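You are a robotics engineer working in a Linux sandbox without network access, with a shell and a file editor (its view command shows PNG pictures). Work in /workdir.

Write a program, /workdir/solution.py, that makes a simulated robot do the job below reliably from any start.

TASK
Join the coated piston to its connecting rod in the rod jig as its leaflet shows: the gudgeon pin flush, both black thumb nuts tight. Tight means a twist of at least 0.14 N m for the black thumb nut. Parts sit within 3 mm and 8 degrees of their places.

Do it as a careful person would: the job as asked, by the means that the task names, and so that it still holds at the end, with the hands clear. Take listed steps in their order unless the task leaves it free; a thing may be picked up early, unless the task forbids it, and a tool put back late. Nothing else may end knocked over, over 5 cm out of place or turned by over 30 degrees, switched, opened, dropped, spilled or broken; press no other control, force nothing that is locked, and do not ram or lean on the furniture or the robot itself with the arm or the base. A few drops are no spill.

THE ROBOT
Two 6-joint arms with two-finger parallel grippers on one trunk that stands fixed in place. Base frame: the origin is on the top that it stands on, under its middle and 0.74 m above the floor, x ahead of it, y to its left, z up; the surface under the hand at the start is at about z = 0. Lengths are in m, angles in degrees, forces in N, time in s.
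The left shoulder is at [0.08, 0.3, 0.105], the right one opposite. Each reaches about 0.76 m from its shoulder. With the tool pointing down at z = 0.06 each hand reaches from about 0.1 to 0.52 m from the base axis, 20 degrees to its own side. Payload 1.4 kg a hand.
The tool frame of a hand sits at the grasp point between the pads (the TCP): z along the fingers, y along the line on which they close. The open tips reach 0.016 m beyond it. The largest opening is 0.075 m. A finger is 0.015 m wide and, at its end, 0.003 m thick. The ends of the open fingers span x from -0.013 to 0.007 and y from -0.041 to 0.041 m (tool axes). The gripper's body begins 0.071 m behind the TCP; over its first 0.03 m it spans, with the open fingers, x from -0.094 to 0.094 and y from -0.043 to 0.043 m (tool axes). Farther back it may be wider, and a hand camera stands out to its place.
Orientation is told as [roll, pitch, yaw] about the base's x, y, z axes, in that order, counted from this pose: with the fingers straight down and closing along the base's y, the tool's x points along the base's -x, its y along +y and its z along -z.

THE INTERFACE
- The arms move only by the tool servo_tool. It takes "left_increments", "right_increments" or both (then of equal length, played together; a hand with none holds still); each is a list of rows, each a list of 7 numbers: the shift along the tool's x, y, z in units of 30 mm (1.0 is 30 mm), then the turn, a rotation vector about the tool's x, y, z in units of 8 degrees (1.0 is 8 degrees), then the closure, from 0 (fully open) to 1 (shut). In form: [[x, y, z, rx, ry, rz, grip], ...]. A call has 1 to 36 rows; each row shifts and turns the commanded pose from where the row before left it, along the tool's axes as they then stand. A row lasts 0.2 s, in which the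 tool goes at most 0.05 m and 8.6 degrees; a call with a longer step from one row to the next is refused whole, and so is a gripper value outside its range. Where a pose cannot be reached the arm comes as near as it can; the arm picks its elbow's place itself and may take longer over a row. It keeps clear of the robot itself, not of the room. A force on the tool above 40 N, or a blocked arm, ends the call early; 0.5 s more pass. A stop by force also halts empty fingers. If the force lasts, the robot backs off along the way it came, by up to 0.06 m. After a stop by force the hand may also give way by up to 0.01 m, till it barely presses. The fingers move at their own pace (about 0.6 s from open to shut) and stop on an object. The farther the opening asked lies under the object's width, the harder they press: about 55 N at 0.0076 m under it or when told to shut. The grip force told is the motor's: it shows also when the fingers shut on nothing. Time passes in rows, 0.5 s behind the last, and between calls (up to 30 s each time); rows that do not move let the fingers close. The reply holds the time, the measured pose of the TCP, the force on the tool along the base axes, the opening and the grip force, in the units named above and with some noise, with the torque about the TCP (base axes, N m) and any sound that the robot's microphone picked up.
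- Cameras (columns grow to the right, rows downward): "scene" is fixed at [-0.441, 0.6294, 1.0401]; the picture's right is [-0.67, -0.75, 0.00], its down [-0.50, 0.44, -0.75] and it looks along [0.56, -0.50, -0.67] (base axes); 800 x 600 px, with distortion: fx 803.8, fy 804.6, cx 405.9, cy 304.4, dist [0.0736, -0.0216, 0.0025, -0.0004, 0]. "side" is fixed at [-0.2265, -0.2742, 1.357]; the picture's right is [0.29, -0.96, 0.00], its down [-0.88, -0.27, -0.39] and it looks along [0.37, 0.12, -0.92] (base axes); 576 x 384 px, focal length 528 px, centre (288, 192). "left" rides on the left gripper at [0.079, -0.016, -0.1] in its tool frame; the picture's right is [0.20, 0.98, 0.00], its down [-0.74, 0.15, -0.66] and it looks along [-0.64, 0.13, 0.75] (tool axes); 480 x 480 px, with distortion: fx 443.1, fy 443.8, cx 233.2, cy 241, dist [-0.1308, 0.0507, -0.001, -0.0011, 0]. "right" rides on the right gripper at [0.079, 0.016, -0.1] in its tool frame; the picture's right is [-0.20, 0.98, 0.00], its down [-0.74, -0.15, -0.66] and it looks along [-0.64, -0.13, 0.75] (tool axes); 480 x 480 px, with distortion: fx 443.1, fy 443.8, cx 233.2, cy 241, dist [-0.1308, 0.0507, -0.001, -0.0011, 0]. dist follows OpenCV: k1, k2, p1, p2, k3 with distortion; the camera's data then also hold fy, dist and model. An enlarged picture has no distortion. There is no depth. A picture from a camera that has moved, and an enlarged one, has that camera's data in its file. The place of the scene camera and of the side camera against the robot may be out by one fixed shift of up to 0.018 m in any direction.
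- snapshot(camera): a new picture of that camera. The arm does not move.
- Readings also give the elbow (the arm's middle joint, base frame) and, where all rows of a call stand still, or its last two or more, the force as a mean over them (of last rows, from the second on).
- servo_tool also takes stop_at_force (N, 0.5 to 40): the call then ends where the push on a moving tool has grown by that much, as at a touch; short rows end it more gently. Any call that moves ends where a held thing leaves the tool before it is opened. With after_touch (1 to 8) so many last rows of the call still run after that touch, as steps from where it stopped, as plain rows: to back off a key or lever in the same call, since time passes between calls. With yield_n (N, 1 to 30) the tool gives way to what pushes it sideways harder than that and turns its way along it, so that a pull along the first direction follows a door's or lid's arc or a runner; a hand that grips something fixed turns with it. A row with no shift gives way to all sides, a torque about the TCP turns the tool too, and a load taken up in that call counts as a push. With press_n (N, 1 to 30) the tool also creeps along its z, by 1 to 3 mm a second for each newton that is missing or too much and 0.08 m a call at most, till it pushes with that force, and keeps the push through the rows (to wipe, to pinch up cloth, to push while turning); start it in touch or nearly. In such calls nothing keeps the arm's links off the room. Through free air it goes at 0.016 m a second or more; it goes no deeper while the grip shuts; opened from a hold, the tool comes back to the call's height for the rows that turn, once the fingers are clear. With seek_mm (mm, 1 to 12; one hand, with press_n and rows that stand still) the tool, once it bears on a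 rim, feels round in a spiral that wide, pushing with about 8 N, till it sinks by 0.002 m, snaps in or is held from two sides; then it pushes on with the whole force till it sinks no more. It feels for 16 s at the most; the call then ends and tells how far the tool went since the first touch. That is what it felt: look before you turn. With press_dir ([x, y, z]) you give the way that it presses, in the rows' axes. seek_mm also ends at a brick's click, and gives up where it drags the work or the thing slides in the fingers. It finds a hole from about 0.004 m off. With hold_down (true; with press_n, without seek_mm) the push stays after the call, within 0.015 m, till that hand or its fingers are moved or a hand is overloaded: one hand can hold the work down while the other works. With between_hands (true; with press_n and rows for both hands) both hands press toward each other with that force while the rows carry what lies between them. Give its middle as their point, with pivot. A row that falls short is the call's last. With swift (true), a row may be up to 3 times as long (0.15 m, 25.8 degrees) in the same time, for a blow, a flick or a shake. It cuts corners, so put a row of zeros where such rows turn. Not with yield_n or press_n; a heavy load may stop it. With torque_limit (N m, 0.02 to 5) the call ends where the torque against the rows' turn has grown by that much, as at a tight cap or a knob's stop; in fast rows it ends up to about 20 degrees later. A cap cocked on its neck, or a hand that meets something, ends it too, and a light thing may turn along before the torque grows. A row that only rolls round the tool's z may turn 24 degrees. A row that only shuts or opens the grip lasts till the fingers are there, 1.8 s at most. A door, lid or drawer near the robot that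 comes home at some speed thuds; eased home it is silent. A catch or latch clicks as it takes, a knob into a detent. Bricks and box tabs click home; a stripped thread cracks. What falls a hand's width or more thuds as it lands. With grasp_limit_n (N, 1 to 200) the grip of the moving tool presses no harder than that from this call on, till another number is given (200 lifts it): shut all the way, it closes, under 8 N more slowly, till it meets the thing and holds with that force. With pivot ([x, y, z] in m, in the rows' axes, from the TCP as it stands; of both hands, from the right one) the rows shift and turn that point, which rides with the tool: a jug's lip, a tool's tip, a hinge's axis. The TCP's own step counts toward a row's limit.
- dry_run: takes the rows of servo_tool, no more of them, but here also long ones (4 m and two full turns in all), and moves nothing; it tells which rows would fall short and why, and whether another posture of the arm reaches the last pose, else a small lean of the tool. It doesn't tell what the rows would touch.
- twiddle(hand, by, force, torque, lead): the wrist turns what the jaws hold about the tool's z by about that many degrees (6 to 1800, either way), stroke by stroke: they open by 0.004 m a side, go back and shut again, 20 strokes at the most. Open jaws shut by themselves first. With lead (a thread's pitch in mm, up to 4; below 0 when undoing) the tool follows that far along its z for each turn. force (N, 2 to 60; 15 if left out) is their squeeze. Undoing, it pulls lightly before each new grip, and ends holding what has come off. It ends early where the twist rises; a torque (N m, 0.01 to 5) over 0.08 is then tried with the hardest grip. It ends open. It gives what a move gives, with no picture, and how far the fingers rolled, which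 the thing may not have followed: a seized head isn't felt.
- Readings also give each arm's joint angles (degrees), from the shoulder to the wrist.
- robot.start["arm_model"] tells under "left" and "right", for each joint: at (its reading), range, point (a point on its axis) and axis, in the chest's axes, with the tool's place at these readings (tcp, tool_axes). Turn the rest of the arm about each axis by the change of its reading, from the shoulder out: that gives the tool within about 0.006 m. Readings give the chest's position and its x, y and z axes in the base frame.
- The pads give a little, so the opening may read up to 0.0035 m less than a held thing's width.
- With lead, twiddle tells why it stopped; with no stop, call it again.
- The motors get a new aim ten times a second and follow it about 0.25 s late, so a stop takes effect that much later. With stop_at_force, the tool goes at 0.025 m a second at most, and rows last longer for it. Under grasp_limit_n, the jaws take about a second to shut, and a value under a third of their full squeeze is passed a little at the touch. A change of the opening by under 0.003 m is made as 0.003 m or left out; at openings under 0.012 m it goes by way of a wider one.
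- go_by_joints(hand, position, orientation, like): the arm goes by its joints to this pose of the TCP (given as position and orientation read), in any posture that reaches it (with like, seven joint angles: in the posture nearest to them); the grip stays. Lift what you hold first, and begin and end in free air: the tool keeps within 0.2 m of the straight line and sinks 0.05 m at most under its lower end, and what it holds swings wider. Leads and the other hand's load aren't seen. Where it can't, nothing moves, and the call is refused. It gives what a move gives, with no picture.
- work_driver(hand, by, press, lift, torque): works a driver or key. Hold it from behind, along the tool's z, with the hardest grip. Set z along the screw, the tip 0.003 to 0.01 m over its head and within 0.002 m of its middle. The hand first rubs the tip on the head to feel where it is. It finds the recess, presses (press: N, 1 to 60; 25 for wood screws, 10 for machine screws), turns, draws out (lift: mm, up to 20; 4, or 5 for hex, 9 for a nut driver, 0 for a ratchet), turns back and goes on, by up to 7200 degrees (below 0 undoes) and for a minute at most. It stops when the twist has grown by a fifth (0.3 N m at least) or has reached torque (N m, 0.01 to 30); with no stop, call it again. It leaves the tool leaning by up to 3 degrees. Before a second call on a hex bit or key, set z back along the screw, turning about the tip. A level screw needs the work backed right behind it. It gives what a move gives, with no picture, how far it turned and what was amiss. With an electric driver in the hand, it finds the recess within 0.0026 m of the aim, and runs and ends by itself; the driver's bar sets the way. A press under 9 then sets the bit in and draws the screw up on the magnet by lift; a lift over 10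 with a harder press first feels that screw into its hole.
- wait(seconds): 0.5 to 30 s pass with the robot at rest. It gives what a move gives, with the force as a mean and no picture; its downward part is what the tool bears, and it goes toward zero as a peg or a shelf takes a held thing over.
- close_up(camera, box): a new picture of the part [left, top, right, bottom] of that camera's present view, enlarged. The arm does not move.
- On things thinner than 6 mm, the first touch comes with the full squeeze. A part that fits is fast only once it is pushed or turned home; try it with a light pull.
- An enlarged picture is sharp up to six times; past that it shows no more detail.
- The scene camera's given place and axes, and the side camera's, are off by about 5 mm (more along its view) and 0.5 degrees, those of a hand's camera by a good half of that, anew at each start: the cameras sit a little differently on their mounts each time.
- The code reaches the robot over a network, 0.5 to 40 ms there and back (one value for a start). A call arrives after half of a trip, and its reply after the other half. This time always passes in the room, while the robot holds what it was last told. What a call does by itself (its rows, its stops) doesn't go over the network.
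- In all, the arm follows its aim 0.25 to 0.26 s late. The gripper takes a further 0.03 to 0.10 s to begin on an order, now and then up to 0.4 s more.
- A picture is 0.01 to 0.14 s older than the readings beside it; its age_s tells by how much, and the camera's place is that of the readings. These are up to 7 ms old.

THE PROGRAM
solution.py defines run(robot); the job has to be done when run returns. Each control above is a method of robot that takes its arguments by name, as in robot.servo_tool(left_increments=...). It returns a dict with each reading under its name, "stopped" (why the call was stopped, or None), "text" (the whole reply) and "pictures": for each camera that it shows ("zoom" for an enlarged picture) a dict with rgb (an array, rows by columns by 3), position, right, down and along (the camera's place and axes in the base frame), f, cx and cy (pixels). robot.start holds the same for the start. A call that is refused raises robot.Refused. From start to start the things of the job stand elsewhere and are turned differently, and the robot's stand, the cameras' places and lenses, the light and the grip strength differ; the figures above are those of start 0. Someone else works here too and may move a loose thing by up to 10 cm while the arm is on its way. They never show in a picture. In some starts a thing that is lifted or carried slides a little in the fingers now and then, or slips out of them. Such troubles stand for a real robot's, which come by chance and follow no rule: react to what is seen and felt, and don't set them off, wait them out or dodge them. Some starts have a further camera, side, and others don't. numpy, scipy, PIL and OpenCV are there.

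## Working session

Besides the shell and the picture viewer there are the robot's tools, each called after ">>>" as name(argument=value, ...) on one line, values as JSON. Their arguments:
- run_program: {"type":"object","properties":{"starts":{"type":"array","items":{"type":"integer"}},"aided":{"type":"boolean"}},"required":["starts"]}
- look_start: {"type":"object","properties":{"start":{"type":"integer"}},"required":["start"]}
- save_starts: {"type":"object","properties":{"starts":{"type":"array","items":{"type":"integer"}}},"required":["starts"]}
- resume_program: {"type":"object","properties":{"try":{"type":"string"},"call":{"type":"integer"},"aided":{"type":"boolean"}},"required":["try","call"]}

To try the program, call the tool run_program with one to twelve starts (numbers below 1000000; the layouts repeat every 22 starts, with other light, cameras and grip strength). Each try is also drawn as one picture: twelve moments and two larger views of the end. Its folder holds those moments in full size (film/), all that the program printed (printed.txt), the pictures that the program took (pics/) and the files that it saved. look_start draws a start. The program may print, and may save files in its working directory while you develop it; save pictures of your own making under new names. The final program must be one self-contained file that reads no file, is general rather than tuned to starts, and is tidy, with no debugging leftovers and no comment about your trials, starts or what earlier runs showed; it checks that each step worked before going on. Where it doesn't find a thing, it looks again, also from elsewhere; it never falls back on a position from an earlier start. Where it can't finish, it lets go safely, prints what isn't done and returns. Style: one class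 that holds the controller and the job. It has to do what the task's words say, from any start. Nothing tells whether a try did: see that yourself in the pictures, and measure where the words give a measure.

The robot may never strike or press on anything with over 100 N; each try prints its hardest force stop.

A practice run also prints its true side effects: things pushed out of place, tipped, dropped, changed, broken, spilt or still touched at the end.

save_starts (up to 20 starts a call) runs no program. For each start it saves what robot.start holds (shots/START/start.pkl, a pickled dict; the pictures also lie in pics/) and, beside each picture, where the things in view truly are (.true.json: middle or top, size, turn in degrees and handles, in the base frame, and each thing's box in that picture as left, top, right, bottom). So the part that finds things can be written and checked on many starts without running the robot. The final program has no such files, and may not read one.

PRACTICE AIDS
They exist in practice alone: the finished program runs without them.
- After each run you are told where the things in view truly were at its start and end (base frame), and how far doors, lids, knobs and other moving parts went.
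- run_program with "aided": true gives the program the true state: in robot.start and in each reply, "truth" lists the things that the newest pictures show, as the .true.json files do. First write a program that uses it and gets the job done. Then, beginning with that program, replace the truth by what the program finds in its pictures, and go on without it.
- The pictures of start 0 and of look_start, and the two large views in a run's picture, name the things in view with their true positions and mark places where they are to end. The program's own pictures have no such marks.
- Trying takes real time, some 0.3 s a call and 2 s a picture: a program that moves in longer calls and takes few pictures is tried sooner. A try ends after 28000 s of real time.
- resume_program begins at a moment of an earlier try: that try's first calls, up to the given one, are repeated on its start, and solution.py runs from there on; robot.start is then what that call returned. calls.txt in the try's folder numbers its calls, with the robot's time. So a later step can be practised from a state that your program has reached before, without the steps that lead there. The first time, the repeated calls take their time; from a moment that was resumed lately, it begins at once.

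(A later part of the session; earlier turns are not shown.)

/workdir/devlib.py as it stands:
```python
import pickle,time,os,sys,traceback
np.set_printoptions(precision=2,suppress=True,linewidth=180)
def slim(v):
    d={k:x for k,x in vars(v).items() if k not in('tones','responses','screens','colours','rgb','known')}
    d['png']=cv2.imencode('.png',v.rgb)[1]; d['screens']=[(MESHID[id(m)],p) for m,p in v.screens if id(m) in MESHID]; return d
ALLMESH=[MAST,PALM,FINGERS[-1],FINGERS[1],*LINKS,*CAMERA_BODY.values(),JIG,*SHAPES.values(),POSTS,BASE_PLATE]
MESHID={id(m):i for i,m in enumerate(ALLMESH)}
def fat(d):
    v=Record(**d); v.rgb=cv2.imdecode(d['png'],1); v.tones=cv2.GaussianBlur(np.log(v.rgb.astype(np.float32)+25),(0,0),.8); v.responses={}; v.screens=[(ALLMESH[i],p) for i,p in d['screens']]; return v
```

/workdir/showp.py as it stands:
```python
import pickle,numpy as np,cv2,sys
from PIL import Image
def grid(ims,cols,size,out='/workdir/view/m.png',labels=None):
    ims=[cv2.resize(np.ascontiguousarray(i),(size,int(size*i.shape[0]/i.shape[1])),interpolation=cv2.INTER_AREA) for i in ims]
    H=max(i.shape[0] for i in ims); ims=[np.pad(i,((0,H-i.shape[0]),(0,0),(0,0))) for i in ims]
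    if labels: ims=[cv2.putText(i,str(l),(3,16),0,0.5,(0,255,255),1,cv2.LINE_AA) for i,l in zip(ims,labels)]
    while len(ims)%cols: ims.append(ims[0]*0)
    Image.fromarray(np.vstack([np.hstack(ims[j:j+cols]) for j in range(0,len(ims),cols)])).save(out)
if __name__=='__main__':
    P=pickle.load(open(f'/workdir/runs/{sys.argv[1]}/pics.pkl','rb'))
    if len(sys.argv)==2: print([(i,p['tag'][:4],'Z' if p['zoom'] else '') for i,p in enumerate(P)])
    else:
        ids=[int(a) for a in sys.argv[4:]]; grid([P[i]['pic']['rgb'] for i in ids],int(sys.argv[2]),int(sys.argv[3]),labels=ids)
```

```bash
cd /workdir; cat src/h_parts.py; cat devtail.py; cat dev6.py; cat off.py
```

```text
    # ------------------------------------------------------------ finding the parts

    def prepare(self, view):
        """Adds to a view its colours, and marks the pixels that show known things."""
        view.screens = view.screens + [(POSTS, self.jig.pose)] + self.things(self.jig)
        view.colours = colour_maps(view, self.wood[view.camera])
        view.known = silhouette(view, view.screens + [self.room['furniture']], 3)
        if self.room['leaflet'][0] is LEAFLET:
            view.known |= silhouette(view, [self.room['leaflet']], 3)
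        plate = silhouette(view, [(JIG, self.jig.pose)], 2) & ~view.known
        if plate.any():
            lines, scale = np.zeros(plate.shape, np.uint8), pixels_per_metre(view, self.jig.pose[:3, 3])
            for spot in project(view, visible_edges(view, [(JIG, self.jig.pose)], [], 2)[0]):
                cv2.circle(lines, spot.round().astype(int), int(2 * MM * scale) + 1, 1, -1)
            differs = standing_out(view, scale) * (lines == 0)
            for colour in ('grey', 'black', 'white'):
                view.colours[colour][plate] *= differs[plate]
        for likeness in view.colours.values():
            likeness *= ~view.known

    def floors(self, shape, pose):
        """The heights that a part can rest on where it is: the table's, and the plate's or the tray's if it is over them."""
        floors = [0.0]
        for (support, place), height in (((JIG, self.jig.pose), PLATE), (self.room.get('tray', (TRAY, None)), TRAY_HEIGHT)):
            if place is not None:
                over = np.abs(carry(inverse(place) @ pose, shape.points)[:, :2]) < support.points[:, :2].max(0) + 3 * MM
                floors += [height * MM] * int(over.all(1).any())
        return floors

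    def found(self, part, view, pose):
        """Takes a fitted pose for a loose part, slid along the line of sight onto what it rests on."""
        floors, lowest = self.floors(part.shape, pose), carry(pose, part.shape.points)[:, 2].min()
        part.pose = lowered(view, part.shape, pose, min(floors, key=lambda floor: abs(floor - lowest)))
        self.unsettle(part, [4, 4, 0.7 if len(floors) == 1 else 3], [4, 4, 5], anew=True)

    def missing(self):
        return [part for part in self.parts if part.pose is None]

    def candidates(self, view, kind, rests):
        """Fits of a kind of part at those spots of the work area where a view shows its colour."""
        shape, fits = SHAPES[kind], []
        likeness = view.colours[KINDS[kind].colour] * silhouette(view, [(WORK_AREA, self.jig.pose)])
        for spot in blob_spots(view, likeness, shape.radius, shape.radius / 2, 5):
            fits.append(part_fit(view, kind, lying_poses(kind, rests, spot), 0.7 * shape.radius, 2))
        return sorted((each for each in fits if each.shown > 0.6 and each.score > 0.3 and each.merit > 0.22),
                      key=lambda each: -each.merit)

    def identify(self, camera, part, rests, pose):
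        """Enlarges a supposed part; tells whether it is that one."""
        middle = carry(pose, part.shape.middle)
        view = self.picture(camera, middle, 2 * part.shape.radius + 0.03)
        self.prepare(view)
        best = part_fit(view, part.kind, [pose] + lying_poses(part.kind, rests, middle), 0.012, 4)
        if best.score < LEAST_SCORE or best.shown < 0.7 or best.colour < 0.3:
            return False
        for kind in {other.kind for other in self.missing() if other.shape.radius > part.shape.radius}:
            rival = part_fit(view, kind, lying_poses(kind, KINDS[kind].rests, middle), 0.025, 3)
            if rival.score > LEAST_SCORE and rival.colour > 0.3 and rival.merit > 0.8 * best.merit:
                if np.linalg.norm(carry(rival.pose, SHAPES[kind].middle) - middle) < 0.6 * SHAPES[kind].radius:
                    return False
        self.found(part, view, best.pose)
        return True

    def examine(self, view, thorough=False):
        """Finds those missing parts that a new view shows."""
        self.find_tray(view)
        self.prepare(view)
        for part in self.missing():
            rests = KINDS[part.kind].rests + KINDS[part.kind].rare * thorough
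            if any(self.identify(view.camera, part, rests, each.pose) for each in self.candidates(view, part.kind, rests)[:2]):
                self.place_view(view)
                self.prepare(view)

    def scan(self, hand, cells, thorough):
        """Looks for the missing parts at some spots of the table; gives the spots that were not seen."""
        if self.missing() and len(cells):
            for view in self.scanning_views(hand, cells):
                cells = cells[~self.cells_shown(view, cells, view.screens)]
                self.examine(view, thorough)
                if not self.missing():
                    break
        return cells

    def survey(self):
        """Finds the jig, learns both arms' errors from it and finds the parts."""
        self.find_leaflet(self.find_jig())
        self.room['unseen'] = (WORK_AREA, self.jig.pose)
        cells = self.table_cells()
        for hand in HANDS:
            for view in self.calibrating_views(hand):
                cells = cells[~self.cells_shown(view, cells, view.screens)]
                self.examine(view)
            near = cells[:, 1] > (0.05 if hand == 'left' else -1)
            cells = np.r_[cells[~near], self.scan(hand, cells[near], False)]
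            self.park(hand)
        self.recover()

    def recover(self, spot=None):
        """Looks for the missing parts, in any turn that they can lie in: round a spot first, then all over the table."""
        self.room['unseen'] = (WORK_AREA, self.jig.pose)
        everywhere = self.table_cells()
        near = [] if spot is None else everywhere[np.linalg.norm((everywhere - spot)[:, :2], axis=1) < 0.125]
        for cells in (near, everywhere):
            for hand in HANDS if len(near) and spot[1] > 0.05 else HANDS[::-1]:
                if self.missing() and len(cells):
                    cells = self.scan(hand, cells, True)
                    self.park(hand)
        del self.room['unseen']
import pickle,time,os,sys,traceback,io,glob,json
np.set_printoptions(precision=2,suppress=True,linewidth=180)
ALLMESH=[MAST,PALM,FINGERS[-1],FINGERS[1],*LINKS,*CAMERA_BODY.values(),JIG,*SHAPES.values(),POSTS,BASE_PLATE,LEAFLET,TRAY,FURNITURE,LEAFLET_ZONE,WORK_AREA]
MESHID={id(m):i for i,m in enumerate(ALLMESH)}
class PK(pickle.Pickler):
    def persistent_id(s,o): return MESHID.get(id(o))
class UK(pickle.Unpickler):
    def persistent_load(s,i): return ALLMESH[i]
class Proxy:
    def __init__(s,r,n=0): s.r=r; s.n=n; s.start=r.start; s.Refused=r.Refused; s.log=[]
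    def __getattr__(s,k):
        f=getattr(s.r,k)
        def g(*a,**kw):
            s.n+=1; return f(*a,**kw)
        return g
LOG=None
def log(*a):
    global LOG
    if LOG is None: LOG=open('log.txt','w',buffering=1)
    print(*a,file=LOG)
def fmt(t): return '['+' '.join('%5.2f'%x for x in t[:3]*1e3)+' |'+' '.join('%5.2f'%x for x in t[3:]/DEG)+']'
class Dev(PistonJob):
    npic=0; step=None; gate=None; pulses=[]; keep=True
    def picture(s,camera,around=None,size=None):
        s.flush(); v=super().picture(camera,around,size); Dev.npic+=1; v.n=Dev.npic; s.last=v; v.drawn=[]; return v
    def flush(s):
        v=getattr(s,'last',None)
        if v is None or not Dev.keep: return
        d=dict(png=cv2.imencode('.jpg',v.rgb,[1,97])[1],**{k:getattr(v,k) for k in('focal','centre','size','pose','camera','screens','drawn','n')},things=s.things() if s.jig.pose is not None else [])
        os.makedirs('v',exist_ok=True); PK(open('v/%03d.pkl'%v.n,'wb')).dump(d); s.last=None
    def sight(s,view,thing,*a):
        before=inverse(view.pose)@thing.pose; LAST.clear(); r=super().sight(view,thing,*a)
        if r is not None:
            f=max(LAST,key=lambda f:f.score); view.drawn.append((thing.kind,r,f.score,thing.shape,inverse(view.pose)@thing.pose if r else inverse(view.pose)@f.move@thing.pose))
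            s.marks=getattr(s,'marks','')+' %s%s %.0f/%d %.1f'%('' if r else '!',thing.kind[:3]+'*'*(len(LAST)>1),f.score*100,f.count,np.linalg.norm(f.twist*FINE_WEIGHTS)*1e3)
        return r
    def look_at(s,camera,part,others=()):
        s.marks=''; r=super().look_at(camera,part,others); t=''
        if s.step is not None and np.linalg.norm(part.pose[:3,3]-s.seat(s.step)[:3,3])<.12 and (part.pose[2,3]>.011):
            g=s.gate or s.step.gates[-1]; S=s.seat(s.step,0,g.mate); R=S[:3,:3]@s.step.place[:3,:3].T
            t=-gap_at(carry(part.pose,g.point),part.pose,S); t=fmt(np.r_[R.T@(carry(part.pose,g.point)-carry(S,g.point)),R.T@t[3:]])
        log('  #%d %s'%(Dev.npic,camera[0]),t,s.marks); return r
    def settle(s,hand,goal,point,tol,*o):
        n=s.robot.n; a=gap_at(point,s.tool(hand),goal); r=super().settle(hand,goal,point,tol,*o)
        log('  settle',r,s.robot.n-n,'%.1f ->'%(np.linalg.norm(a*FINE_WEIGHTS)*1e3),fmt(gap_at(point,s.tool(hand),goal)),'F',s.readings[hand+'_force']); return r
    def play(s,hand,aims,**o):
        arm=s.arms[hand]; b=arm.read; c=arm.command; br=arm.breaks.copy(); r=super().play(hand,aims,**o)
        Dev.pulses.append((hand,b,c,np.array(aims[-4:]),len(aims),arm.read,br,s.readings[hand+'_joint angles'],arm.load and arm.load.kind,s.readings[hand+'_force'],s.readings[hand+'_moment'])); return r
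    def set_grip(s,hand,o,**k):
        super().set_grip(hand,o,**k); log('  grip',hand,'%.1f -> %.1f'%(o*1e3,s.arms[hand].opening*1e3),s.readings[hand+'_grasp_force'])
    def pick(s,p):
        s.step=getattr(p.stops[1],'step',None); s.gate=s.step and s.step.gates[0]
        log('PICK',p.part.kind,s.step.name if s.step else 'RELAY',p.hand,'%.1f'%p.rating,'at',p.part.pose[:3,3]*1e3,'tilts',[int(angle_between((st.pose@g)[:3,2],-EZ)) for st,g in zip(p.stops,p.tools)],'tcp',p.tools[1][:3,3]*1e3,'z',p.tools[1][:3,2],'x',p.tools[1][:3,0],'way',s.step and s.step.way,'cpu %.0f'%time.process_time()); return super().pick(p)
    def post_watcher(s,hand,tools,part,pose,gate):
        s.gate=gate; r=super().post_watcher(hand,tools,part,pose,gate); o=OTHER[hand]
        e=s.jig.pose[:3,:3].T@((s.tool(o)@s.arms[o].mount)[:3,3]-carry(pose,gate.point))
        log(' watcher',r,'az %.0f el %.0f d %.0f'%(np.degrees(np.arctan2(e[1],e[0])),np.degrees(np.arctan2(e[2],np.hypot(*e[:2]))),np.linalg.norm(e)*1e3)); return r
    def thread(s,hand,step,gate,free): log(' thread',gate.mate,gate.contact*1e3); r=super().thread(hand,step,gate,free); log(' through'); return r
    def shift(s,hand,goal,length=4*MM,free=True,push=0):
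        r=super().shift(hand,goal,length,free,push)
        if np.any(push): log('  SHOVE',push/DEG,'left',fmt(gap_at(goal[:3,3],s.tool(hand),goal)),'F',s.readings[hand+'_force'])
        return r
    def push(s,hand,part,step,stance,beyond):
        log(' PUSH',hand,'gap %.1f beyond %.1f'%(s.gap(part,step,PUSH_GATE)*1e3,beyond*1e3),'z',(s.seat(step)@stance)[:3,2]); super().push(hand,part,step,stance,beyond); log(' pushed',s.state())
    def state(s):
        t=''
        for n,p in s.placed.items():
            if n!='jig': L=inverse(s.jig.pose)@p.pose; t+='\n     %-12s'%n+fmt(np.r_[L[:3,3]-p.place[:3,3],rotation_vector(L@inverse(p.place))])
        return t
    def regroup(s,ways): log('REGROUP',ways[0].name); super().regroup(ways); log('regrouped; missing',[p.kind for p in s.missing()])
    def attempt(s,ways):
        try: super().attempt(ways)
        except Trouble as e: log('TROUBLE',e); raise
    def screw_on(s,hand,step):
        gate=step.gates[0]; arm=s.arms[hand]; part=arm.load
        s.approach(hand,step,gate,True); s.line_up(hand,step,gate,gate.contact+HOVER,True)
        for k in range(3):
            s.settle(hand,*s.steer(hand,step,gate,s.gap(part,step,gate)-3*MM),1.4*gate.fit,False,6); s.follow(hand,True)
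        grasp=inverse(arm.hold); tips=carry(grasp,[0,0,16*MM])[2]
        log('joints',s.readings[hand+'_joint angles'],'tips %.1f'%(tips*1e3))
        for k in range(9):
            g=s.gap(part,step,gate); t0=s.tool(hand)
            r=s.note(s.robot.twiddle(hand=hand,by=[360,720,1080][min(k,2)],force=15,torque=0.2,lead=1.0)); arm.command=None; arm.grip=1-arm.opening/WIDEST
            if arm.load: arm.load=None; part.pose=s.seat(step,g)
            log('TWIDDLE',{a:b for a,b in r.items() if a not in('text','pictures') and not a.startswith(('left','chest')) and 'elbow' not in a},'moved',fmt(gap_at(t0[:3,3],t0,s.tool(hand))))
            if k==0: log(r['text'].replace('\n',' | ')[:2500])
            part.pose=frame(EZ*(s.tool(hand)[2,3]-t0[2,3])*.5)@part.pose
            s.unsettle(part,[.5,.5,3],1,anew=True); s.jostle_mates(.8); s.watch(part); s.watch(part)
            g=s.gap(part,step,gate)
            if r['stopped'] and g<1.5*MM or not s.sits(part,step,g): break
            goal=frame(EZ*max(0,min(7.5*MM-tips,10.5*MM-g-tips)))@s.seat(step,g)@grasp
            s.set_grip(hand,.03); s.shift(hand,goal,4*MM,False); s.settle(hand,goal,s.seat(step,g+.014)[:3,3],spread(.8,1.5),False,8)
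        s.set_grip(hand,.032); s.shift(hand,backed(s.tool(hand),step.back),3*MM,False)
    def save(s,name):
        s.flush(); d={k:v for k,v in vars(s).items() if k not in('robot','readings','last')}
        PK(open('ck_%s.pkl'%name.replace(' ','_'),'wb')).dump(dict(job=d,n=s.robot.n,npic=Dev.npic)); log('CHECKPOINT',name,'call',s.robot.n,'t',s.readings['time_s'],'cpu %.0f'%time.process_time())
    @classmethod
    def load(c,robot,path):
        d=UK(open(path,'rb')).load(); s=c.__new__(c); vars(s).update(d['job']); s.robot=Proxy(robot,d['n']); Dev.npic=d['npic']
        for a in s.arms.values():
            if not hasattr(a,'sag'): a.sag=np.zeros(6); a.sides=np.zeros(6); a.breaks=np.array([BREAKS,BREAKS])
        s.patch(); s.note(robot.start); return s
    def patch(s):
        s.step=s.gate=None
        if not hasattr(s.jig,'biases'):
            for t in [s.jig,*s.parts]: t.place=None; t.biases={h: Record(slot=s.allot([1]*6),value=np.zeros(6),sight=EZ,count=1) for h in HANDS}
            for n,p in s.placed.items():
                if n!='jig': p.place=[x[0].place for x in STEPS if x[0].name==n][0]; s.jostle(p,0)
        for n,p in s.placed.items(): p.place=np.eye(4) if n=='jig' else [x[0].place for x in STEPS if x[0].name==n][0]
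LAST=[]; _locate=locate
def locate(*a):
    r=_locate(*a); LAST.append(r); return r
def guarded(f):
    def run(robot):
        box=[]
        try: f(robot,box)
        except Exception: log(traceback.format_exc()); print(traceback.format_exc()[-600:])
        if box: box[0].flush()
        pickle.dump(Dev.pulses,open('pulses.pkl','wb')); print('cpu %.0f'%time.process_time())
    return run
@guarded
def run(robot,box):
    global ATTEMPTS
    j=Dev(Proxy(robot)); box.append(j); j.survey(); log('missing',[p.kind for p in j.missing()],list(j.room)); j.save('survey')
    for st in STEPS:
        ATTEMPTS=dict(nut=2,pin=2).get(st[0].kind,3)
        ok=j.do(st); log('STEP',st[0].name,ok,j.state()); j.save(st[0].name)
        if not ok:
            print('FAILED',st[0].name)
            if st[0].kind not in('pin','nut'): return
            j.empty_hands()
    j.empty_hands()
# offline access to a checkpoint: from off import *; j=ck(14,0,'survey')
import sys; sys.path.insert(0,'/workdir')
from solution import *
from showp import grid
import solution
solution.LOG=sys.stdout
def rundir(run,start): return glob.glob('/workdir/runs/%03d_start%d*'%(run,start))[0] if not glob.glob('/workdir/runs/%03d_start%d'%(run,start)) else '/workdir/runs/%03d_start%d'%(run,start)
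def ck(run,start,name):
    d=UK(open(rundir(run,start)+'/ck_%s.pkl'%name,'rb')).load(); s=Dev.__new__(Dev); vars(s).update(d['job']); s.patch()
    for a in s.arms.values():
        if not hasattr(a,'sag'): a.sag=np.zeros(6); a.sides=np.zeros(6); a.breaks=np.array([BREAKS,BREAKS])
    return s
def getview(run,start,n):
    d=UK(open(rundir(run,start)+'/v/%03d.pkl'%n,'rb')).load(); v=Record(**d); v.rgb=cv2.imdecode(d['png'],1); v.tones=cv2.GaussianBlur(np.log(v.rgb.astype(np.float32)+25),(0,0),.8); v.responses={}; return v
def draw(v,plain=False,spacing=7):
    img=v.rgb.copy()
    if not plain:
        B=[(sh,v.pose@T) for k,r,s,sh,T in v.drawn]
        for (k,r,s,sh,T),b in zip(v.drawn,B):
            P,A=visible_edges(v,[b],[x for x in v.things if not(x[0] is sh and np.linalg.norm(x[1][:3,3]-b[1][:3,3])<.01 and angle_between(x[1][:3,2],b[1][:3,2])<90)],spacing)
            for u,w in project(v,P): cv2.circle(img,(int(u*16),int(w*16)),12,(0,255,0) if r else (255,0,0),-1,cv2.LINE_AA,4)
    return img
if __name__=='__main__':
    a=sys.argv; plain='-p' in a; a=[x for x in a if x!='-p']; run,cols,size=map(int,a[1:4]); ims=[];lab=[]
    for x in a[4:]:
        st,ns=x.split(':')
        for n in ns.split(','): ims.append(draw(getview(run,int(st),int(n)),plain)); lab.append('%s:%s'%(st,n))
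    grid(ims,cols,size,labels=lab)
```

```bash
cd /workdir; sed -n 1,60p src/b_arm.py; grep -n "^def \|^[A-Z_, ]* = " src/a_geom.py src/c_vision.py src/c_find.py src/b_models.py | cut -c1-170; sed -n 60,124p src/b_arm.py | grep -n "^def \|^[A-Z_, ]* = \|^#" | cut -c1-200
```

```text
# ---------------------------------------------------------------- the arms

HANDS = ('left', 'right')
OTHER = {'left': 'right', 'right': 'left'}
WIDEST = 0.075
ARM_BASE = {'left': frame((0.06, 0.3, 0)), 'right': frame((0.06, -0.3, 0))}
SHOULDER, UPPER_ARM, FOREARM, WRIST = np.array([[20, 0, 105], [0, 0, 264], [245, 0, 60], [74, 0, 0]]) * MM
FLANGE_TO_TOOL = frame((166.3 * MM, 0, -44 * MM), rotation(90 * DEG * EY))
JOINT_AXES = (2, 1, 1, 1, 2, 0)
JOINT_LOW = np.array([-147, -87, -87, -88, -87, -117]) * DEG
JOINT_HIGH = np.array([147, 117, 84, 88, 87, 117]) * DEG
LEVERS = np.array([0.35, 0.4, 0.35, 0.25, 0.18, 0.13])

# The joints' friction: how far they trail when they move, how large a pulse breaks them loose (the first and the last
# rebound from pulses), how much of the excess they then go and how unevenly. The first joint has some backlash, which
# a slight push keeps on one side.
LAG = np.array([0.4, 1.05, 1.0, 0.7, 0.6, 0.55]) * DEG
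BREAKS = np.array([0, 1.45, 1.3, 0.9, 0.7, 0]) * DEG
PULSE_GAIN = 0.45
JUMPS = np.array([0.25, 0.17, 0.17, 0.12, 0.06, 0.4]) * DEG
BACKLASH = np.array([0.15, 0, 0, 0, 0, 0]) * DEG
PRELOAD = np.array([0.2, 0, 0, 0, 0, 0]) * DEG
MOST_SAG = np.array([0.9, 1, 1.2, 1.5, 1, 1]) * DEG
STIFFNESS = np.array([80, 80, 80, 12, 12, 12])
JOINT_SETS = np.array(list(product((0, 1), repeat=6)))[1:]

BACK_OFF, LIFT, PICK_GAP, RELEASE_GAP = np.array([45, 40, 5, 3]) * MM

# What sightings teach about an arm: its joints' offsets and their play, its base's shift and its camera's mount.
OFFSETS, PLAY, SHIFT, MOUNT = slice(0, 6), slice(6, 12), slice(12, 15), slice(15, 21)
ARM_DOUBT = np.r_[np.array([2, 1, 1, 4, 1.5, 1.5]) * DEG, [0.25 * DEG] * 6, 0.02, 0.02, 0.001, [0.4 * MM] * 3, [0.3 * DEG] * 3]
PARKED = np.array([0, -15, -5, 80, 0, 0]) * DEG


def link_frames(base, joints):
    """The frames of the six links and of the tool, for any array of joint angles."""
    joints = np.asarray(joints)
    pose, frames = base, []
    for k, origin in enumerate((np.zeros(3), SHOULDER, UPPER_ARM, FOREARM, WRIST, np.zeros(3))):
        step = np.tile(frame(origin), joints.shape[:-1] + (1, 1))
        a, b = (JOINT_AXES[k] + 1) % 3, (JOINT_AXES[k] + 2) % 3
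        step[..., a, a] = step[..., b, b] = np.cos(joints[..., k])
        step[..., b, a] = np.sin(joints[..., k])
        step[..., a, b] = -step[..., b, a]
        pose = pose @ step
        frames.append(pose)
    return frames + [pose @ FLANGE_TO_TOOL]


def forward(base, joints):
    return link_frames(base, joints)[-1]


def backward(base, tools):
    """The joint angles, elbow up, for any array of tool poses; not numbers where out of reach."""
    flange = inverse(base) @ tools @ inverse(FLANGE_TO_TOOL)
    x, y, z = np.moveaxis(flange[..., :3, 3], -1, 0)
    turn = np.arctan2(y, x)
src/a_geom.py:13:MM = 1e-3
src/a_geom.py:14:DEG = np.pi / 180
src/a_geom.py:15:EX, EY, EZ = np.eye(3)
src/a_geom.py:16:DOWN = np.diag([-1.0, 1.0, -1.0])
src/a_geom.py:17:FINE_WEIGHTS = np.array([1, 1, 1, 0.03, 0.03, 0.03])
src/a_geom.py:22:def rotation(vector):
src/a_geom.py:26:def rotation_vector(matrix):
src/a_geom.py:30:def frame(position=(0, 0, 0), axes=None):
src/a_geom.py:38:def turned(axis, degrees):
src/a_geom.py:42:def inverse(pose):
src/a_geom.py:46:def carry(pose, points):
src/a_geom.py:52:def twist_pose(twist):
src/a_geom.py:56:def pose_twist(pose):
src/a_geom.py:60:def spread(millimetres, degrees):
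src/a_geom.py:64:def twist_effects(pose, point):
src/a_geom.py:70:def gap_at(point, pose, goal):
src/a_geom.py:75:def square_root(covariance):
src/a_geom.py:81:def axes_along(z):
src/a_geom.py:86:def unit(vectors):
src/a_geom.py:90:def angle_between(a, b):
src/a_geom.py:96:def triangulate(polygon):
src/a_geom.py:116:def sweep(sections, outline=None):
src/a_geom.py:129:def prism(outline, start, end, axis='y'):
src/a_geom.py:135:def block(x0, x1, y0, y1, z0, z1):
src/a_geom.py:139:def lathe(profile, axis='z', at=(0, 0, 0), arc=None, sides=32):
src/a_geom.py:148:def tube(inner, outer, start, end, **where):
src/a_geom.py:152:def hull(points):
src/a_geom.py:161:def mesh(*solids, gloss=1.0):
src/a_geom.py:186:def surface_points(shape, spacing):
src/c_vision.py:5:EDGE_CONTRAST = 0.025
src/c_vision.py:6:EDGE_ERROR = 0.5 * MM
src/c_vision.py:7:LEAST_SCORE = 0.45
src/c_vision.py:10:def make_view(picture):
src/c_vision.py:26:def pixels(view, camera_points):
src/c_vision.py:30:def project(view, points):
src/c_vision.py:34:def ray_at_height(view, pixel, height):
src/c_vision.py:39:def front_triangles(view, bodies):
src/c_vision.py:50:def hidden(view, camera_points, triangles, margin=0.5 * MM):
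src/c_vision.py:62:def edge_samples(view, shape, pose, spacing, triangles):
src/c_vision.py:85:def visible_edges(view, bodies, screens, spacing):
src/c_vision.py:96:def edge_pixels(view, points, along):
src/c_vision.py:102:def edge_strength(across, along):
src/c_vision.py:108:def nearby_edges(view, spots, normals, reach):
src/c_vision.py:127:def match_edges(offsets, strengths, moved, width):
src/c_vision.py:135:def edge_jacobian(view, pivot, points, normals):
src/c_vision.py:143:def fit(views, bodies, screens, pivot, slack, reaches=(12, 6, 3), start=np.eye(4), spacing=5):
src/c_vision.py:175:def responses(view, shrink):
src/c_vision.py:190:def best_shift(view, bodies, screens, reach, shrink=2):
src/c_vision.py:206:def sideways(view, point, shift):
src/c_find.py:5:def ramp(values, low, high):
src/c_find.py:9:def hues(view):
src/c_find.py:15:def wood_hue(view):
src/c_find.py:23:def colour_maps(view, wood):
src/c_find.py:34:def silhouette(view, bodies, grow=0):
src/c_find.py:42:def widened(mask, grow):
src/c_find.py:48:def pixels_per_metre(view, point):
src/c_find.py:52:def blob_spots(view, likeness, size, height, count):
src/c_find.py:67:def search(view, shape, poses, screens, slack, reach, keep=3):
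src/c_find.py:85:def imagined_view(eye, point, size):
src/c_find.py:91:def blur(view, bodies, screens, point, limit=LEANING):
src/c_find.py:101:def locate(view, shape, pose, screens, prior, slack, rng):
src/c_find.py:115:def colour_match(view, likeness, shape, pose, known):
src/c_find.py:126:def lying_poses(kind, rests, spot):
src/c_find.py:135:def lowered(view, shape, pose, floor=0.0):
src/c_find.py:141:def part_fit(view, kind, poses, reach, keep):
src/c_find.py:151:def standing_out(view, scale):
src/b_models.py:4:FINGER = [(15.3, -6.4, 4.2, 0.0, 3.0, 3.0), (2.3, -20.1, 4.9, 0.5, 3.9, 4.9), (-12.9, -32.3, 5.6, 1.1, 5.5, 6.9),
src/b_models.py:9:def finger(side):
src/b_models.py:15:FINGERS = {side: finger(side) for side in (-1, 1)}
src/b_models.py:16:PALM = mesh(block(-94, 6, -42, 42, -84, -64), block(-94, -40, -25, 25, -102, -84))
src/b_models.py:17:CAMERA_BODY = {hand: mesh(block(68, 101, side * 16 - 15, side * 16 + 15, -122, -89), block(-15, 70, -12, 12, -130, -108))
src/b_models.py:19:LINKS = [mesh(tube(0, 42, 0, 70, sides=12), block(-25, 55, -45, 45, 70, 140)),
src/b_models.py:26:def hand_bodies(tool, opening):
src/b_models.py:30:def arm_bodies(hand, base, joints, opening):
src/b_models.py:35:MAST = mesh(tube(0, 52, 0, 65, sides=16), tube(0, 40, 65, 130, sides=12),
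src/b_models.py:37:BASE_PLATE = mesh(block(-37, 37, -100, 100, 0, 5))
src/b_models.py:38:LINK_POINTS = {k: surface_points(LINKS[k], 30 * MM) for k in (1, 2, 3, 4)}
src/b_models.py:42:def cloud(shape, spacing):
src/b_models.py:48:def body_points(bodies, spacing):
src/b_models.py:54:def distance_field(points, limit):
17:def joint_margin(joints):
23:def joint_effects(base, joints, point):
30:def read_tool(readings, hand):
35:def read_joints(readings, hand):
45:def steadiest_move(effects, gap):
55:def backed(tools, length):
62:def joint_steps(start, goal, length):
```

```bash
cd /workdir; cat dv.py; cat parts_p.py; ls runs | tail -12; ls runs/025_start5 | head -30; ls runs/025_start5/v | wc -l
```

```text
import pickle,glob,sys,time
for _f in ['/workdir/src/'+x+'.py' for x in 'a_geom b_arm b_models b_things c_vision c_find'.split()]+sorted(glob.glob('/workdir/src/[d-e]_*.py')): exec(compile(open(_f).read(),_f,'exec'))
np.set_printoptions(precision=3,suppress=True,linewidth=180)
from showp import grid
def pics(run): return pickle.load(open(glob.glob(f'/workdir/runs/{run:03d}_*/pics.pkl')[0],'rb'))
def overlay(view,bodies,screens=(),scale=2,col=(0,255,0),img=None,spacing=5):
    if img is None: img=cv2.resize(view.rgb,None,fx=scale,fy=scale,interpolation=cv2.INTER_CUBIC)
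    P,A=visible_edges(view,bodies,screens,spacing)
    for u,v in (project(view,P)+0.5)*scale-0.5: cv2.circle(img,(int(u*16),int(v*16)),14,col,-1,cv2.LINE_AA,4)
    return img
def read_pose(r,h): return frame(r[h+'_position'],Rotation.from_euler('xyz',r[h+'_orientation'],degrees=True).as_matrix()@DOWN)
def ticks(img,step=40):
    img=img.copy()
    for k in range(0,img.shape[0],step):
        for j in range(0,img.shape[1],step): cv2.circle(img,(j,k),1,(0,255,255),-1)
    return img
def shape_fit(build,params,groups,poses,free,reaches=(10,6,4,3,3),spread=(.01,.01,.01,.1,.1,.1),psig=3.0,verbose=True):
    """groups: list of lists of views sharing one pose. build(params)->mesh"""
    params=dict(params); p0=dict(params); poses=[p.copy() for p in poses]; n=len(free); G=len(groups); init=[p.copy() for p in poses]
    for reach in reaches:
        cache={}
        O=[];S=[];Js=[]
        for g,(views,T) in enumerate(zip(groups,poses)):
            for v in views:
                key=getattr(v,'key',())
                if key not in cache:
                    m=build(params,*key); cache[key]=m,[(build({**params,k:params[k]+0.01},*key).points-m.points)/0.01 for k in free]
                m,dm=cache[key]
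                s=edge_samples(v,m,T,4,front_triangles(v,[(m,T)]+v.screens))
                if not len(s.points): continue
                P=carry(T,s.points); spots,nrm=edge_pixels(v,P,s.along@T[:3,:3].T)
                o,st=nearby_edges(v,spots,nrm,reach); Jp=edge_jacobian(v,T,P,nrm)
                J=np.zeros((len(P),n+6*G)); J[:,n+6*g:n+6*g+6]=Jp
                for k,d in enumerate(dm): J[:,k]=np.sum(Jp[:,:3]*(d[s.edges[:,0]]*(1-s.share)+d[s.edges[:,1]]*s.share),axis=1)
                O.append(o);S.append(st);Js.append(J)
        O,S,J=map(np.concatenate,(O,S,Js))
        pri=np.diag(1/np.r_[[psig]*n,np.tile(spread,G)]**2); x0=np.r_[[params[k]-p0[k] for k in free],np.concatenate([pose_twist(inverse(a)@b) for a,b in zip(init,poses)])]
        step=np.zeros(J.shape[1])
        for w in np.geomspace(reach*.7,max(reach*.3,1.0),6):
            gaps,wt=match_edges(O,S,J@step,w); W=J.T*wt/max(2,w)**2; H=W@J+pri
            step+=np.linalg.solve(H,W@gaps-pri@(x0+step))
        for k,s_ in zip(free,step): params[k]+=s_
        poses=[T@twist_pose(step[n+6*g:n+6*g+6]) for g,T in enumerate(poses)]
    sd=np.sqrt(np.diag(np.linalg.inv(H)))
    if verbose: print('score %.2f'%wt.mean(),' '.join('%s=%.2f(%.2f)'%(k,params[k],sd[i]) for i,k in enumerate(free)))
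    return params,poses
def tri(views,uvs):
    A=np.zeros((3,3));b=np.zeros(3)
    for v,uv in zip(views,uvs):
        d=unit(v.pose[:3,:3]@np.r_[(np.array(uv)-v.centre)/v.focal,1]); M=np.eye(3)-np.outer(d,d); A+=M;b+=M@v.pose[:3,3]
    return np.linalg.solve(A,b)
def handview(p):
    v=make_view(p['pic']); h=p['hand']; r=p['read']; v.tool=read_pose(r,h); v.screens=hand_bodies(v.tool,r[h+'_grip_width']); return v
def grouped(P,tag):
    G={}
    for i,p in enumerate(P):
        if p['tag']==tag: G.setdefault((p['hand'],p['read']['time_s']),[]).append(handview(p))
    return list(G.values())
def init_pose(views,m,T,yaws=(0,),reach=50,spread=(.01,.01,.01,.07,.07,.07)):
    best=None; v=views[0]
    for y in yaws:
        Y=T@turned(EZ,y) if np.ndim(y)==0 else T@y
        sh,sc=best_shift(v,[(m,Y)],[],reach)
        Y=sideways(v,carry(Y,m.middle),sh)@Y
        if len(yaws)>1 and best is not None and sc<0.6*best[2]: continue
        f=fit(views[:1],[(m,Y)],[],Y@frame(m.middle),np.array(spread),(14,8,4))
        if best is None or f.score>best[0]: best=(f.score,f.move@Y,sc)
    return best[1]
import os; os.path.exists('/workdir/view/m.png') and __name__=='dv' and os.getcwd()=='/workdir' and os.remove('/workdir/view/m.png')
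exec(open('/workdir/devlib.py').read()); np.set_printoptions(precision=3)
from dv import *
def b_rod(p):
    g=Record(**p); S=[tube(g.si,g.so,-g.sw,g.sw,axis='y'),tube(g.bi,g.bo,-g.bw,g.bw,axis='y',at=(0,0,g.L),arc=(180,360))]
    z0,z1=8,54
    S.append(prism([(-g.w0+1,z0),(g.w0-1,z0),(g.w1-1,z1),(-g.w1+1,z1)],-g.web,g.web))
    for a in(1,-1):
        S+=[block(a*g.k0,a*g.k1,-g.kw,g.kw,g.L-g.kh,g.L-.05),tube(0,g.tr,g.L-1,g.L+g.th,at=(a*g.tx,0,0),sides=16),
            prism([(a*g.w0,z0),(a*g.w1,z1),(a*(g.w1-g.fl),z1),(a*(g.w0-g.fl),z0)],-g.fw,g.fw)]
    return mesh(*S)
p_rod=dict(si=8.3,so=11,sw=7.5,bi=16,bo=21.5,bw=7.5,L=71.2,w0=6.4,w1=12.3,web=2,k0=17.5,k1=35.3,kw=7.2,kh=21,tr=2.5,th=28.6,tx=26.8,fl=2.2,fw=5.5)
def b_cap(p):
    g=Record(**p); S=[tube(g.bi,g.bo,-g.bw,g.bw,axis='y',arc=(0,180))]
    for a in(1,-1): S+=[block(a*g.k0,a*g.k1,-g.kw,g.kw,0.05,g.kh),tube(0,g.hr,1,g.kh+.05,at=(a*g.tx,0,0),sides=16)]
    return mesh(*S)
p_cap=dict(bi=16,bo=21.3,bw=7.5,k0=19,k1=35.3,kw=7.3,kh=15,hr=2.9,tx=26.8)
def b_shell(p):
    g=Record(**p); return mesh(lathe(flanged(g.ri,g.ro,g.rf,g.wi,g.w),axis='y',arc=(180+g.a,360-g.a)))
p_shell=dict(ri=13.3,ro=15.7,rf=18.2,w=10.3,wi=8.4,a=0)
def b_spool(p):
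    g=Record(**p); return mesh(lathe(flanged(0,g.ro,g.rf,g.wi,g.w),axis='y'))
p_spool=dict(ro=13.3,rf=16.2,w=15.5,wi=11.4)
def b_nut(p):
    g=Record(**p); return mesh(lathe([(g.ri,0),(g.rn,0),(g.rn,g.hn),(g.ro,g.hn),(g.ro,g.h-g.c),(g.rt,g.h),(g.ri,g.h)]))
p_nut=dict(ri=2.9,rn=5.2,hn=7,ro=10.1,rt=9.3,h=19,c=0.9)
def b_pin(p):
    g=Record(**p); return mesh(lathe([(g.ri,-g.w),(g.rt,-g.w),(g.ro,g.c-g.w),(g.ro,g.w-g.c),(g.rt,g.w),(g.ri,g.w)],axis='y'))
p_pin=dict(ri=4.5,ro=7.9,rt=6.6,c=1.6,w=24.5)
def b_cup(p):
    g=Record(**p); return mesh(lathe([(0,0),(g.ro,0),(g.ro,g.h),(g.ri,g.h),(g.ri,g.f),(0,g.f)],sides=48))
p_cup=dict(ro=29.4,ri=27,h=13.6,f=2)
def b_piston(p):
    g=Record(**p); P,F=lathe([(0,0),(g.ro,0),(g.ro,g.f0-.3),(g.ro,g.f0),(g.ro,g.f1),(g.ro,g.f1+.3),(g.ro,g.h),(g.ri,g.h),(g.ri,g.f1+2),(g.ri-3,g.f1),(g.ri-3,8),(0,8)],sides=48)
    k=np.isin(np.arange(len(P))%12,(3,4))&(np.abs(P[:,1])>.91*g.ro*MM); P[k,1]=np.sign(P[k,1])*g.fy*MM; S=[(P,F)]
    for a in(1,-1):
        S+=[block(-g.bx,g.bx,a*g.by,a*20,8,g.bh),tube(0,g.br,a*(g.by-.05),a*(g.fy+.05),axis='y',at=(0,0,g.bz))]
    return mesh(*S)
p_piston=dict(ro=25.1,ri=23.4,h=45.3,bx=12.4,by=8.1,bh=40,br=8.2,bz=29.1,fy=23.2,f0=19,f1=39)
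B=dict(rod=b_rod,cap=b_cap,shell=b_shell,spool=b_spool,nut=b_nut,pin=b_pin,cup=b_cup,piston=b_piston)
PP=dict(rod=p_rod,cap=p_cap,shell=p_shell,spool=p_spool,nut=p_nut,pin=p_pin,cup=p_cup,piston=p_piston)
024_start3
024_start4
024_start5
024_start6
025_start0
025_start1
025_start3
025_start4
025_start5
025_start6
025_start7
025_start9
calls.txt
ck_cap.pkl
ck_cup.pkl
ck_far_nut.pkl
ck_gudgeon_pin.pkl
ck_journal.pkl
ck_lower_shell.pkl
ck_near_nut.pkl
ck_piston.pkl
ck_rod.pkl
ck_survey.pkl
ck_upper_shell.pkl
film
film.png
log.txt
pics
printed.txt
pulses.pkl
solution.py
v
503
```

```bash
cd /workdir; sed -n 39,173p src/c_vision.py; grep -n "PICK\|thread\|through\|STEP\|CHECKPOINT\|TROUBLE" runs/025_start5/log.txt | cut -c1-60 | tr '\n' ';' | cut -c1-2500
```

```text
def front_triangles(view, bodies):
    """The triangles of (mesh, pose) bodies that face the camera, in its axes."""
    found = [np.zeros((0, 3, 3))]
    for shape, pose in bodies:
        local = inverse(view.pose) @ pose
        corners = carry(local, shape.points)[shape.faces]
        facing = np.sum(shape.normals @ local[:3, :3].T * corners[:, 0], axis=1) < 0
        found.append(corners[facing & (corners[:, :, 2].max(1) > 0.01)])
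    return np.concatenate(found)


def hidden(view, camera_points, triangles, margin=0.5 * MM):
    """Tells for each point whether a triangle lies on its line of sight, more than a margin before it."""
    if not len(camera_points):
        return np.zeros(0, bool)
    spots, corners = pixels(view, camera_points), pixels(view, triangles)
    triangles = triangles[(corners.max(1) >= spots.min(0)).all(1) & (corners.min(1) <= spots.max(0)).all(1)]
    triangles = triangles[np.abs(np.linalg.det(triangles)) > 1e-14]
    shrunk = camera_points - margin * unit(camera_points)
    a, b, c = (np.linalg.inv(triangles).transpose(2, 0, 1).astype(np.float32) @ shrunk.T.astype(np.float32))
    return ((a >= 0) & (b >= 0) & (c >= 0) & (a + b + c > 1)).any(0)


def edge_samples(view, shape, pose, spacing, triangles):
    """Points on the visible creases and outlines of a mesh (its own axes), with the edges' directions."""
    local = inverse(view.pose) @ pose
    points = carry(local, shape.points)
    facing = np.sum(shape.normals @ local[:3, :3].T * points[shape.faces[:, 0]], axis=1) < 0
    one, other = facing[shape.sides].T
    edges = shape.edges[((one != other) | (shape.crease & one)) & (points[shape.edges, 2].min(1) > 0.02)]
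    ends = pixels(view, points[edges])
    reach = np.cumsum(np.r_[0, np.linalg.norm(ends[:, 1] - ends[:, 0], axis=1)])
    marks = np.arange(spacing / 2, reach[-1], spacing)
    index = np.searchsorted(reach, marks) - 1
    share = ((marks - reach[index]) / (reach[index + 1] - reach[index]))[:, None]
    edges = edges[index]
    samples = shape.points[edges[:, 0]] * (1 - share) + shape.points[edges[:, 1]] * share
    seen = carry(local, samples)
    spots = pixels(view, seen)
    keep = ((spots > 3) & (spots < view.size - 4)).all(1)
    keep[keep] = ~hidden(view, seen[keep], triangles)
    edges = edges[keep]
    return Record(points=samples[keep], along=unit(shape.points[edges[:, 1]] - shape.points[edges[:, 0]]),
                  edges=edges, share=share[keep])


def visible_edges(view, bodies, screens, spacing):
    """Edge points and directions of some bodies in the room's axes; screens only hide them."""
    triangles = front_triangles(view, list(bodies) + list(screens) + view.screens)
    points, along = [], []
    for shape, pose in bodies:
        samples = edge_samples(view, shape, pose, spacing, triangles)
        points.append(carry(pose, samples.points))
        along.append(samples.along @ pose[:3, :3].T)
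    return np.concatenate(points), np.concatenate(along)


def edge_pixels(view, points, along):
    spots = project(view, points)
    tangents = unit(project(view, points + 1e-4 * along) - spots)
    return spots, tangents[:, ::-1] * [1, -1]


def edge_strength(across, along):
    """From 0 to 1: how clearly the tones change across a line and not along it."""
    power = np.maximum(across - 2 * along, 0)
    return power / (power + EDGE_CONTRAST ** 2)


def nearby_edges(view, spots, normals, reach):
    """Scans across each model edge; gives the offsets of the picture's edges there and their strengths."""
    steps = np.arange(-reach - 2, reach + 3, dtype=float)
    tangents = normals[:, ::-1] * [-1, 1]
    lines = []
    for side in (-1.5, 0, 1.5):
        where = (spots + side * tangents)[:, None] + steps[:, None] * normals[:, None]
        lines.append(cv2.remap(view.tones, where.astype(np.float32), None, cv2.INTER_LINEAR,
                               borderMode=cv2.BORDER_REPLICATE))
    mean = sum(lines) / 3
    across = np.sum((mean[:, 2:] - mean[:, :-2]) ** 2, axis=2) / 4
    along = np.sum((lines[2] - lines[0])[:, 1:-1] ** 2, axis=2) / 9
    slope = np.sqrt(across)
    before, here, after = slope[:, :-2], slope[:, 1:-1], slope[:, 2:]
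    peak = (here >= before) & (here > after)
    offsets = steps[2:-2] + 0.5 * (after - before) / np.maximum(2 * here - before - after, 1e-6) * peak
    return offsets, edge_strength(across, along)[:, 1:-1] * peak * (here / (here + 3 * EDGE_CONTRAST) + 1) / 2


def match_edges(offsets, strengths, moved, width):
    """Picks for each model edge the best edge of the picture near where it now lies."""
    closeness = strengths / (1 + ((offsets - moved[:, None]) / width) ** 2) ** 2
    best = np.argmax(closeness, axis=1)
    rows = np.arange(len(best))
    return offsets[rows, best] - moved, closeness[rows, best]


def edge_jacobian(view, pivot, points, normals):
    """How far edge points move across their edges, in pixels, for a twist in the pivot's axes."""
    seen = carry(inverse(view.pose), points)
    scaled = normals * view.focal / seen[:, 2:]
    pull = np.c_[scaled, -np.sum(scaled * seen[:, :2], axis=1) / seen[:, 2]] @ view.pose[:3, :3].T @ pivot[:3, :3]
    return np.c_[pull, np.cross(carry(inverse(pivot), points), pull)]


def fit(views, bodies, screens, pivot, slack, reaches=(12, 6, 3), start=np.eye(4), spacing=5):
    """Moves bodies as one till their edges lie on the pictures' edges.

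    The slack tells how far they may be from where they are given, as a twist in the pivot's axes.
    The result holds the move, the share of the edges that were found and the twist's covariance."""
    twist = pose_twist(inverse(pivot) @ start @ pivot)
    prior = np.diag(1 / np.square(slack)) if np.ndim(slack) == 1 else np.linalg.inv(slack)
    information, found = prior, np.zeros(0)
    for reach in reaches:
        move = pivot @ twist_pose(twist) @ inverse(pivot)
        scans = []
        for view in views:
            points, along = visible_edges(view, [(shape, move @ pose) for shape, pose in bodies], screens, spacing)
            if len(points):
                spots, normals = edge_pixels(view, points, along)
                scans.append((*nearby_edges(view, spots, normals, reach),
                              edge_jacobian(view, move @ pivot, points, normals)))
        if not scans:
            break
        offsets, strengths, jacobian = (np.concatenate(each) for each in zip(*scans))
        step = np.zeros(6)
        for width in np.geomspace(reach * 0.7, max(reach * 0.3, 1.2), 5):
            gaps, weights = match_edges(offsets, strengths, jacobian @ step, width)
            weighted = jacobian.T * weights / (0.7 * width) ** 2
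            information = weighted @ jacobian + prior
            step += np.linalg.solve(information, weighted @ gaps - prior @ (twist + step))
        found = match_edges(offsets, strengths, jacobian @ step, 2.5)[1]
        twist = pose_twist(twist_pose(twist) @ twist_pose(step))
    return Record(move=pivot @ twist_pose(twist) @ inverse(pivot), twist=twist, count=len(found),
                  score=found.sum() / (len(found) + 5), covariance=np.linalg.inv(information))

2:CHECKPOINT survey call 57 t 150.7 cpu 17;3:PICK cup cup right 17.8 at [ 152.28 -147.71    0.23] tilts;31: thread jig 3.0;38: through;44:STEP cup True ;46:CHECKPOINT cup call 118 t 222.2 cpu 24;47:PICK piston piston right 21.5 at [235.97 -34.79   0.05] t;72: thread cup 11.6;79: through;91:STEP piston True ;94:CHECKPOINT piston call 180 t 302.1 cpu 38;95:PICK rod rod left 14.3 at [379.01  -1.99   7.67] tilts [1;122: thread piston 23.2;129: through;142: thread jig 9.6;158: through;167:STEP rod True ;171:CHECKPOINT rod call 334 t 474.6 cpu 56;172:PICK pin gudgeon pin right 19.9 at [ 448.02 -332.84    9;191: thread piston 49.0;201: through;265:STEP gudgeon pin True ;270:CHECKPOINT gudgeon pin call 492 t 670.8 cpu 96;271:PICK shell lower shell right 20.0 at [ 453.4  -399.63   ;298: thread rod 10.400000000000002;305: through;317:STEP lower shell True ;323:CHECKPOINT lower shell call 552 t 755.0 cpu 113;324:PICK spool journal right 18.6 at [ 135.23 -432.12   16.4;354: thread lower shell 8.4;361: through;370:STEP journal True ;377:CHECKPOINT journal call 623 t 842.0 cpu 125;378:PICK shell upper shell right 13.1 at [ 347.94 -389.08   ;402: thread journal 8.4;409: through;418:STEP upper shell True ;426:CHECKPOINT upper shell call 680 t 919.1 cpu 136;427:PICK cap RELAY right 17.9 at [ 167.08 -321.57    0.07] t;441:PICK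 cap cap right 19.7 at [228.74 -36.57   2.47] tilts ;463: thread rod 29.8;470: through;494:STEP cap True ;503:CHECKPOINT cap call 830 t 1095.1 cpu 151;504:PICK nut near nut right 16.2 at [ 390.52 -488.09    0.05;613:TROUBLE the near nut does not sit right;626:TROUBLE the near nut does not sit right;627:STEP near nut False ;636:CHECKPOINT near nut call 1047 t 1790.0 cpu 207;637:PICK nut far nut right 13.8 at [ 323.74 -206.3   136.75];767:TROUBLE the far nut does not sit right;778:PICK nut far nut right 16.5 at [ 455.87 -465.96    0.07];795:TROUBLE the nut has slid in the fingers;796:STEP far nut False ;805:CHECKPOINT far nut call 1393 t 2421.3 cpu 284;
```

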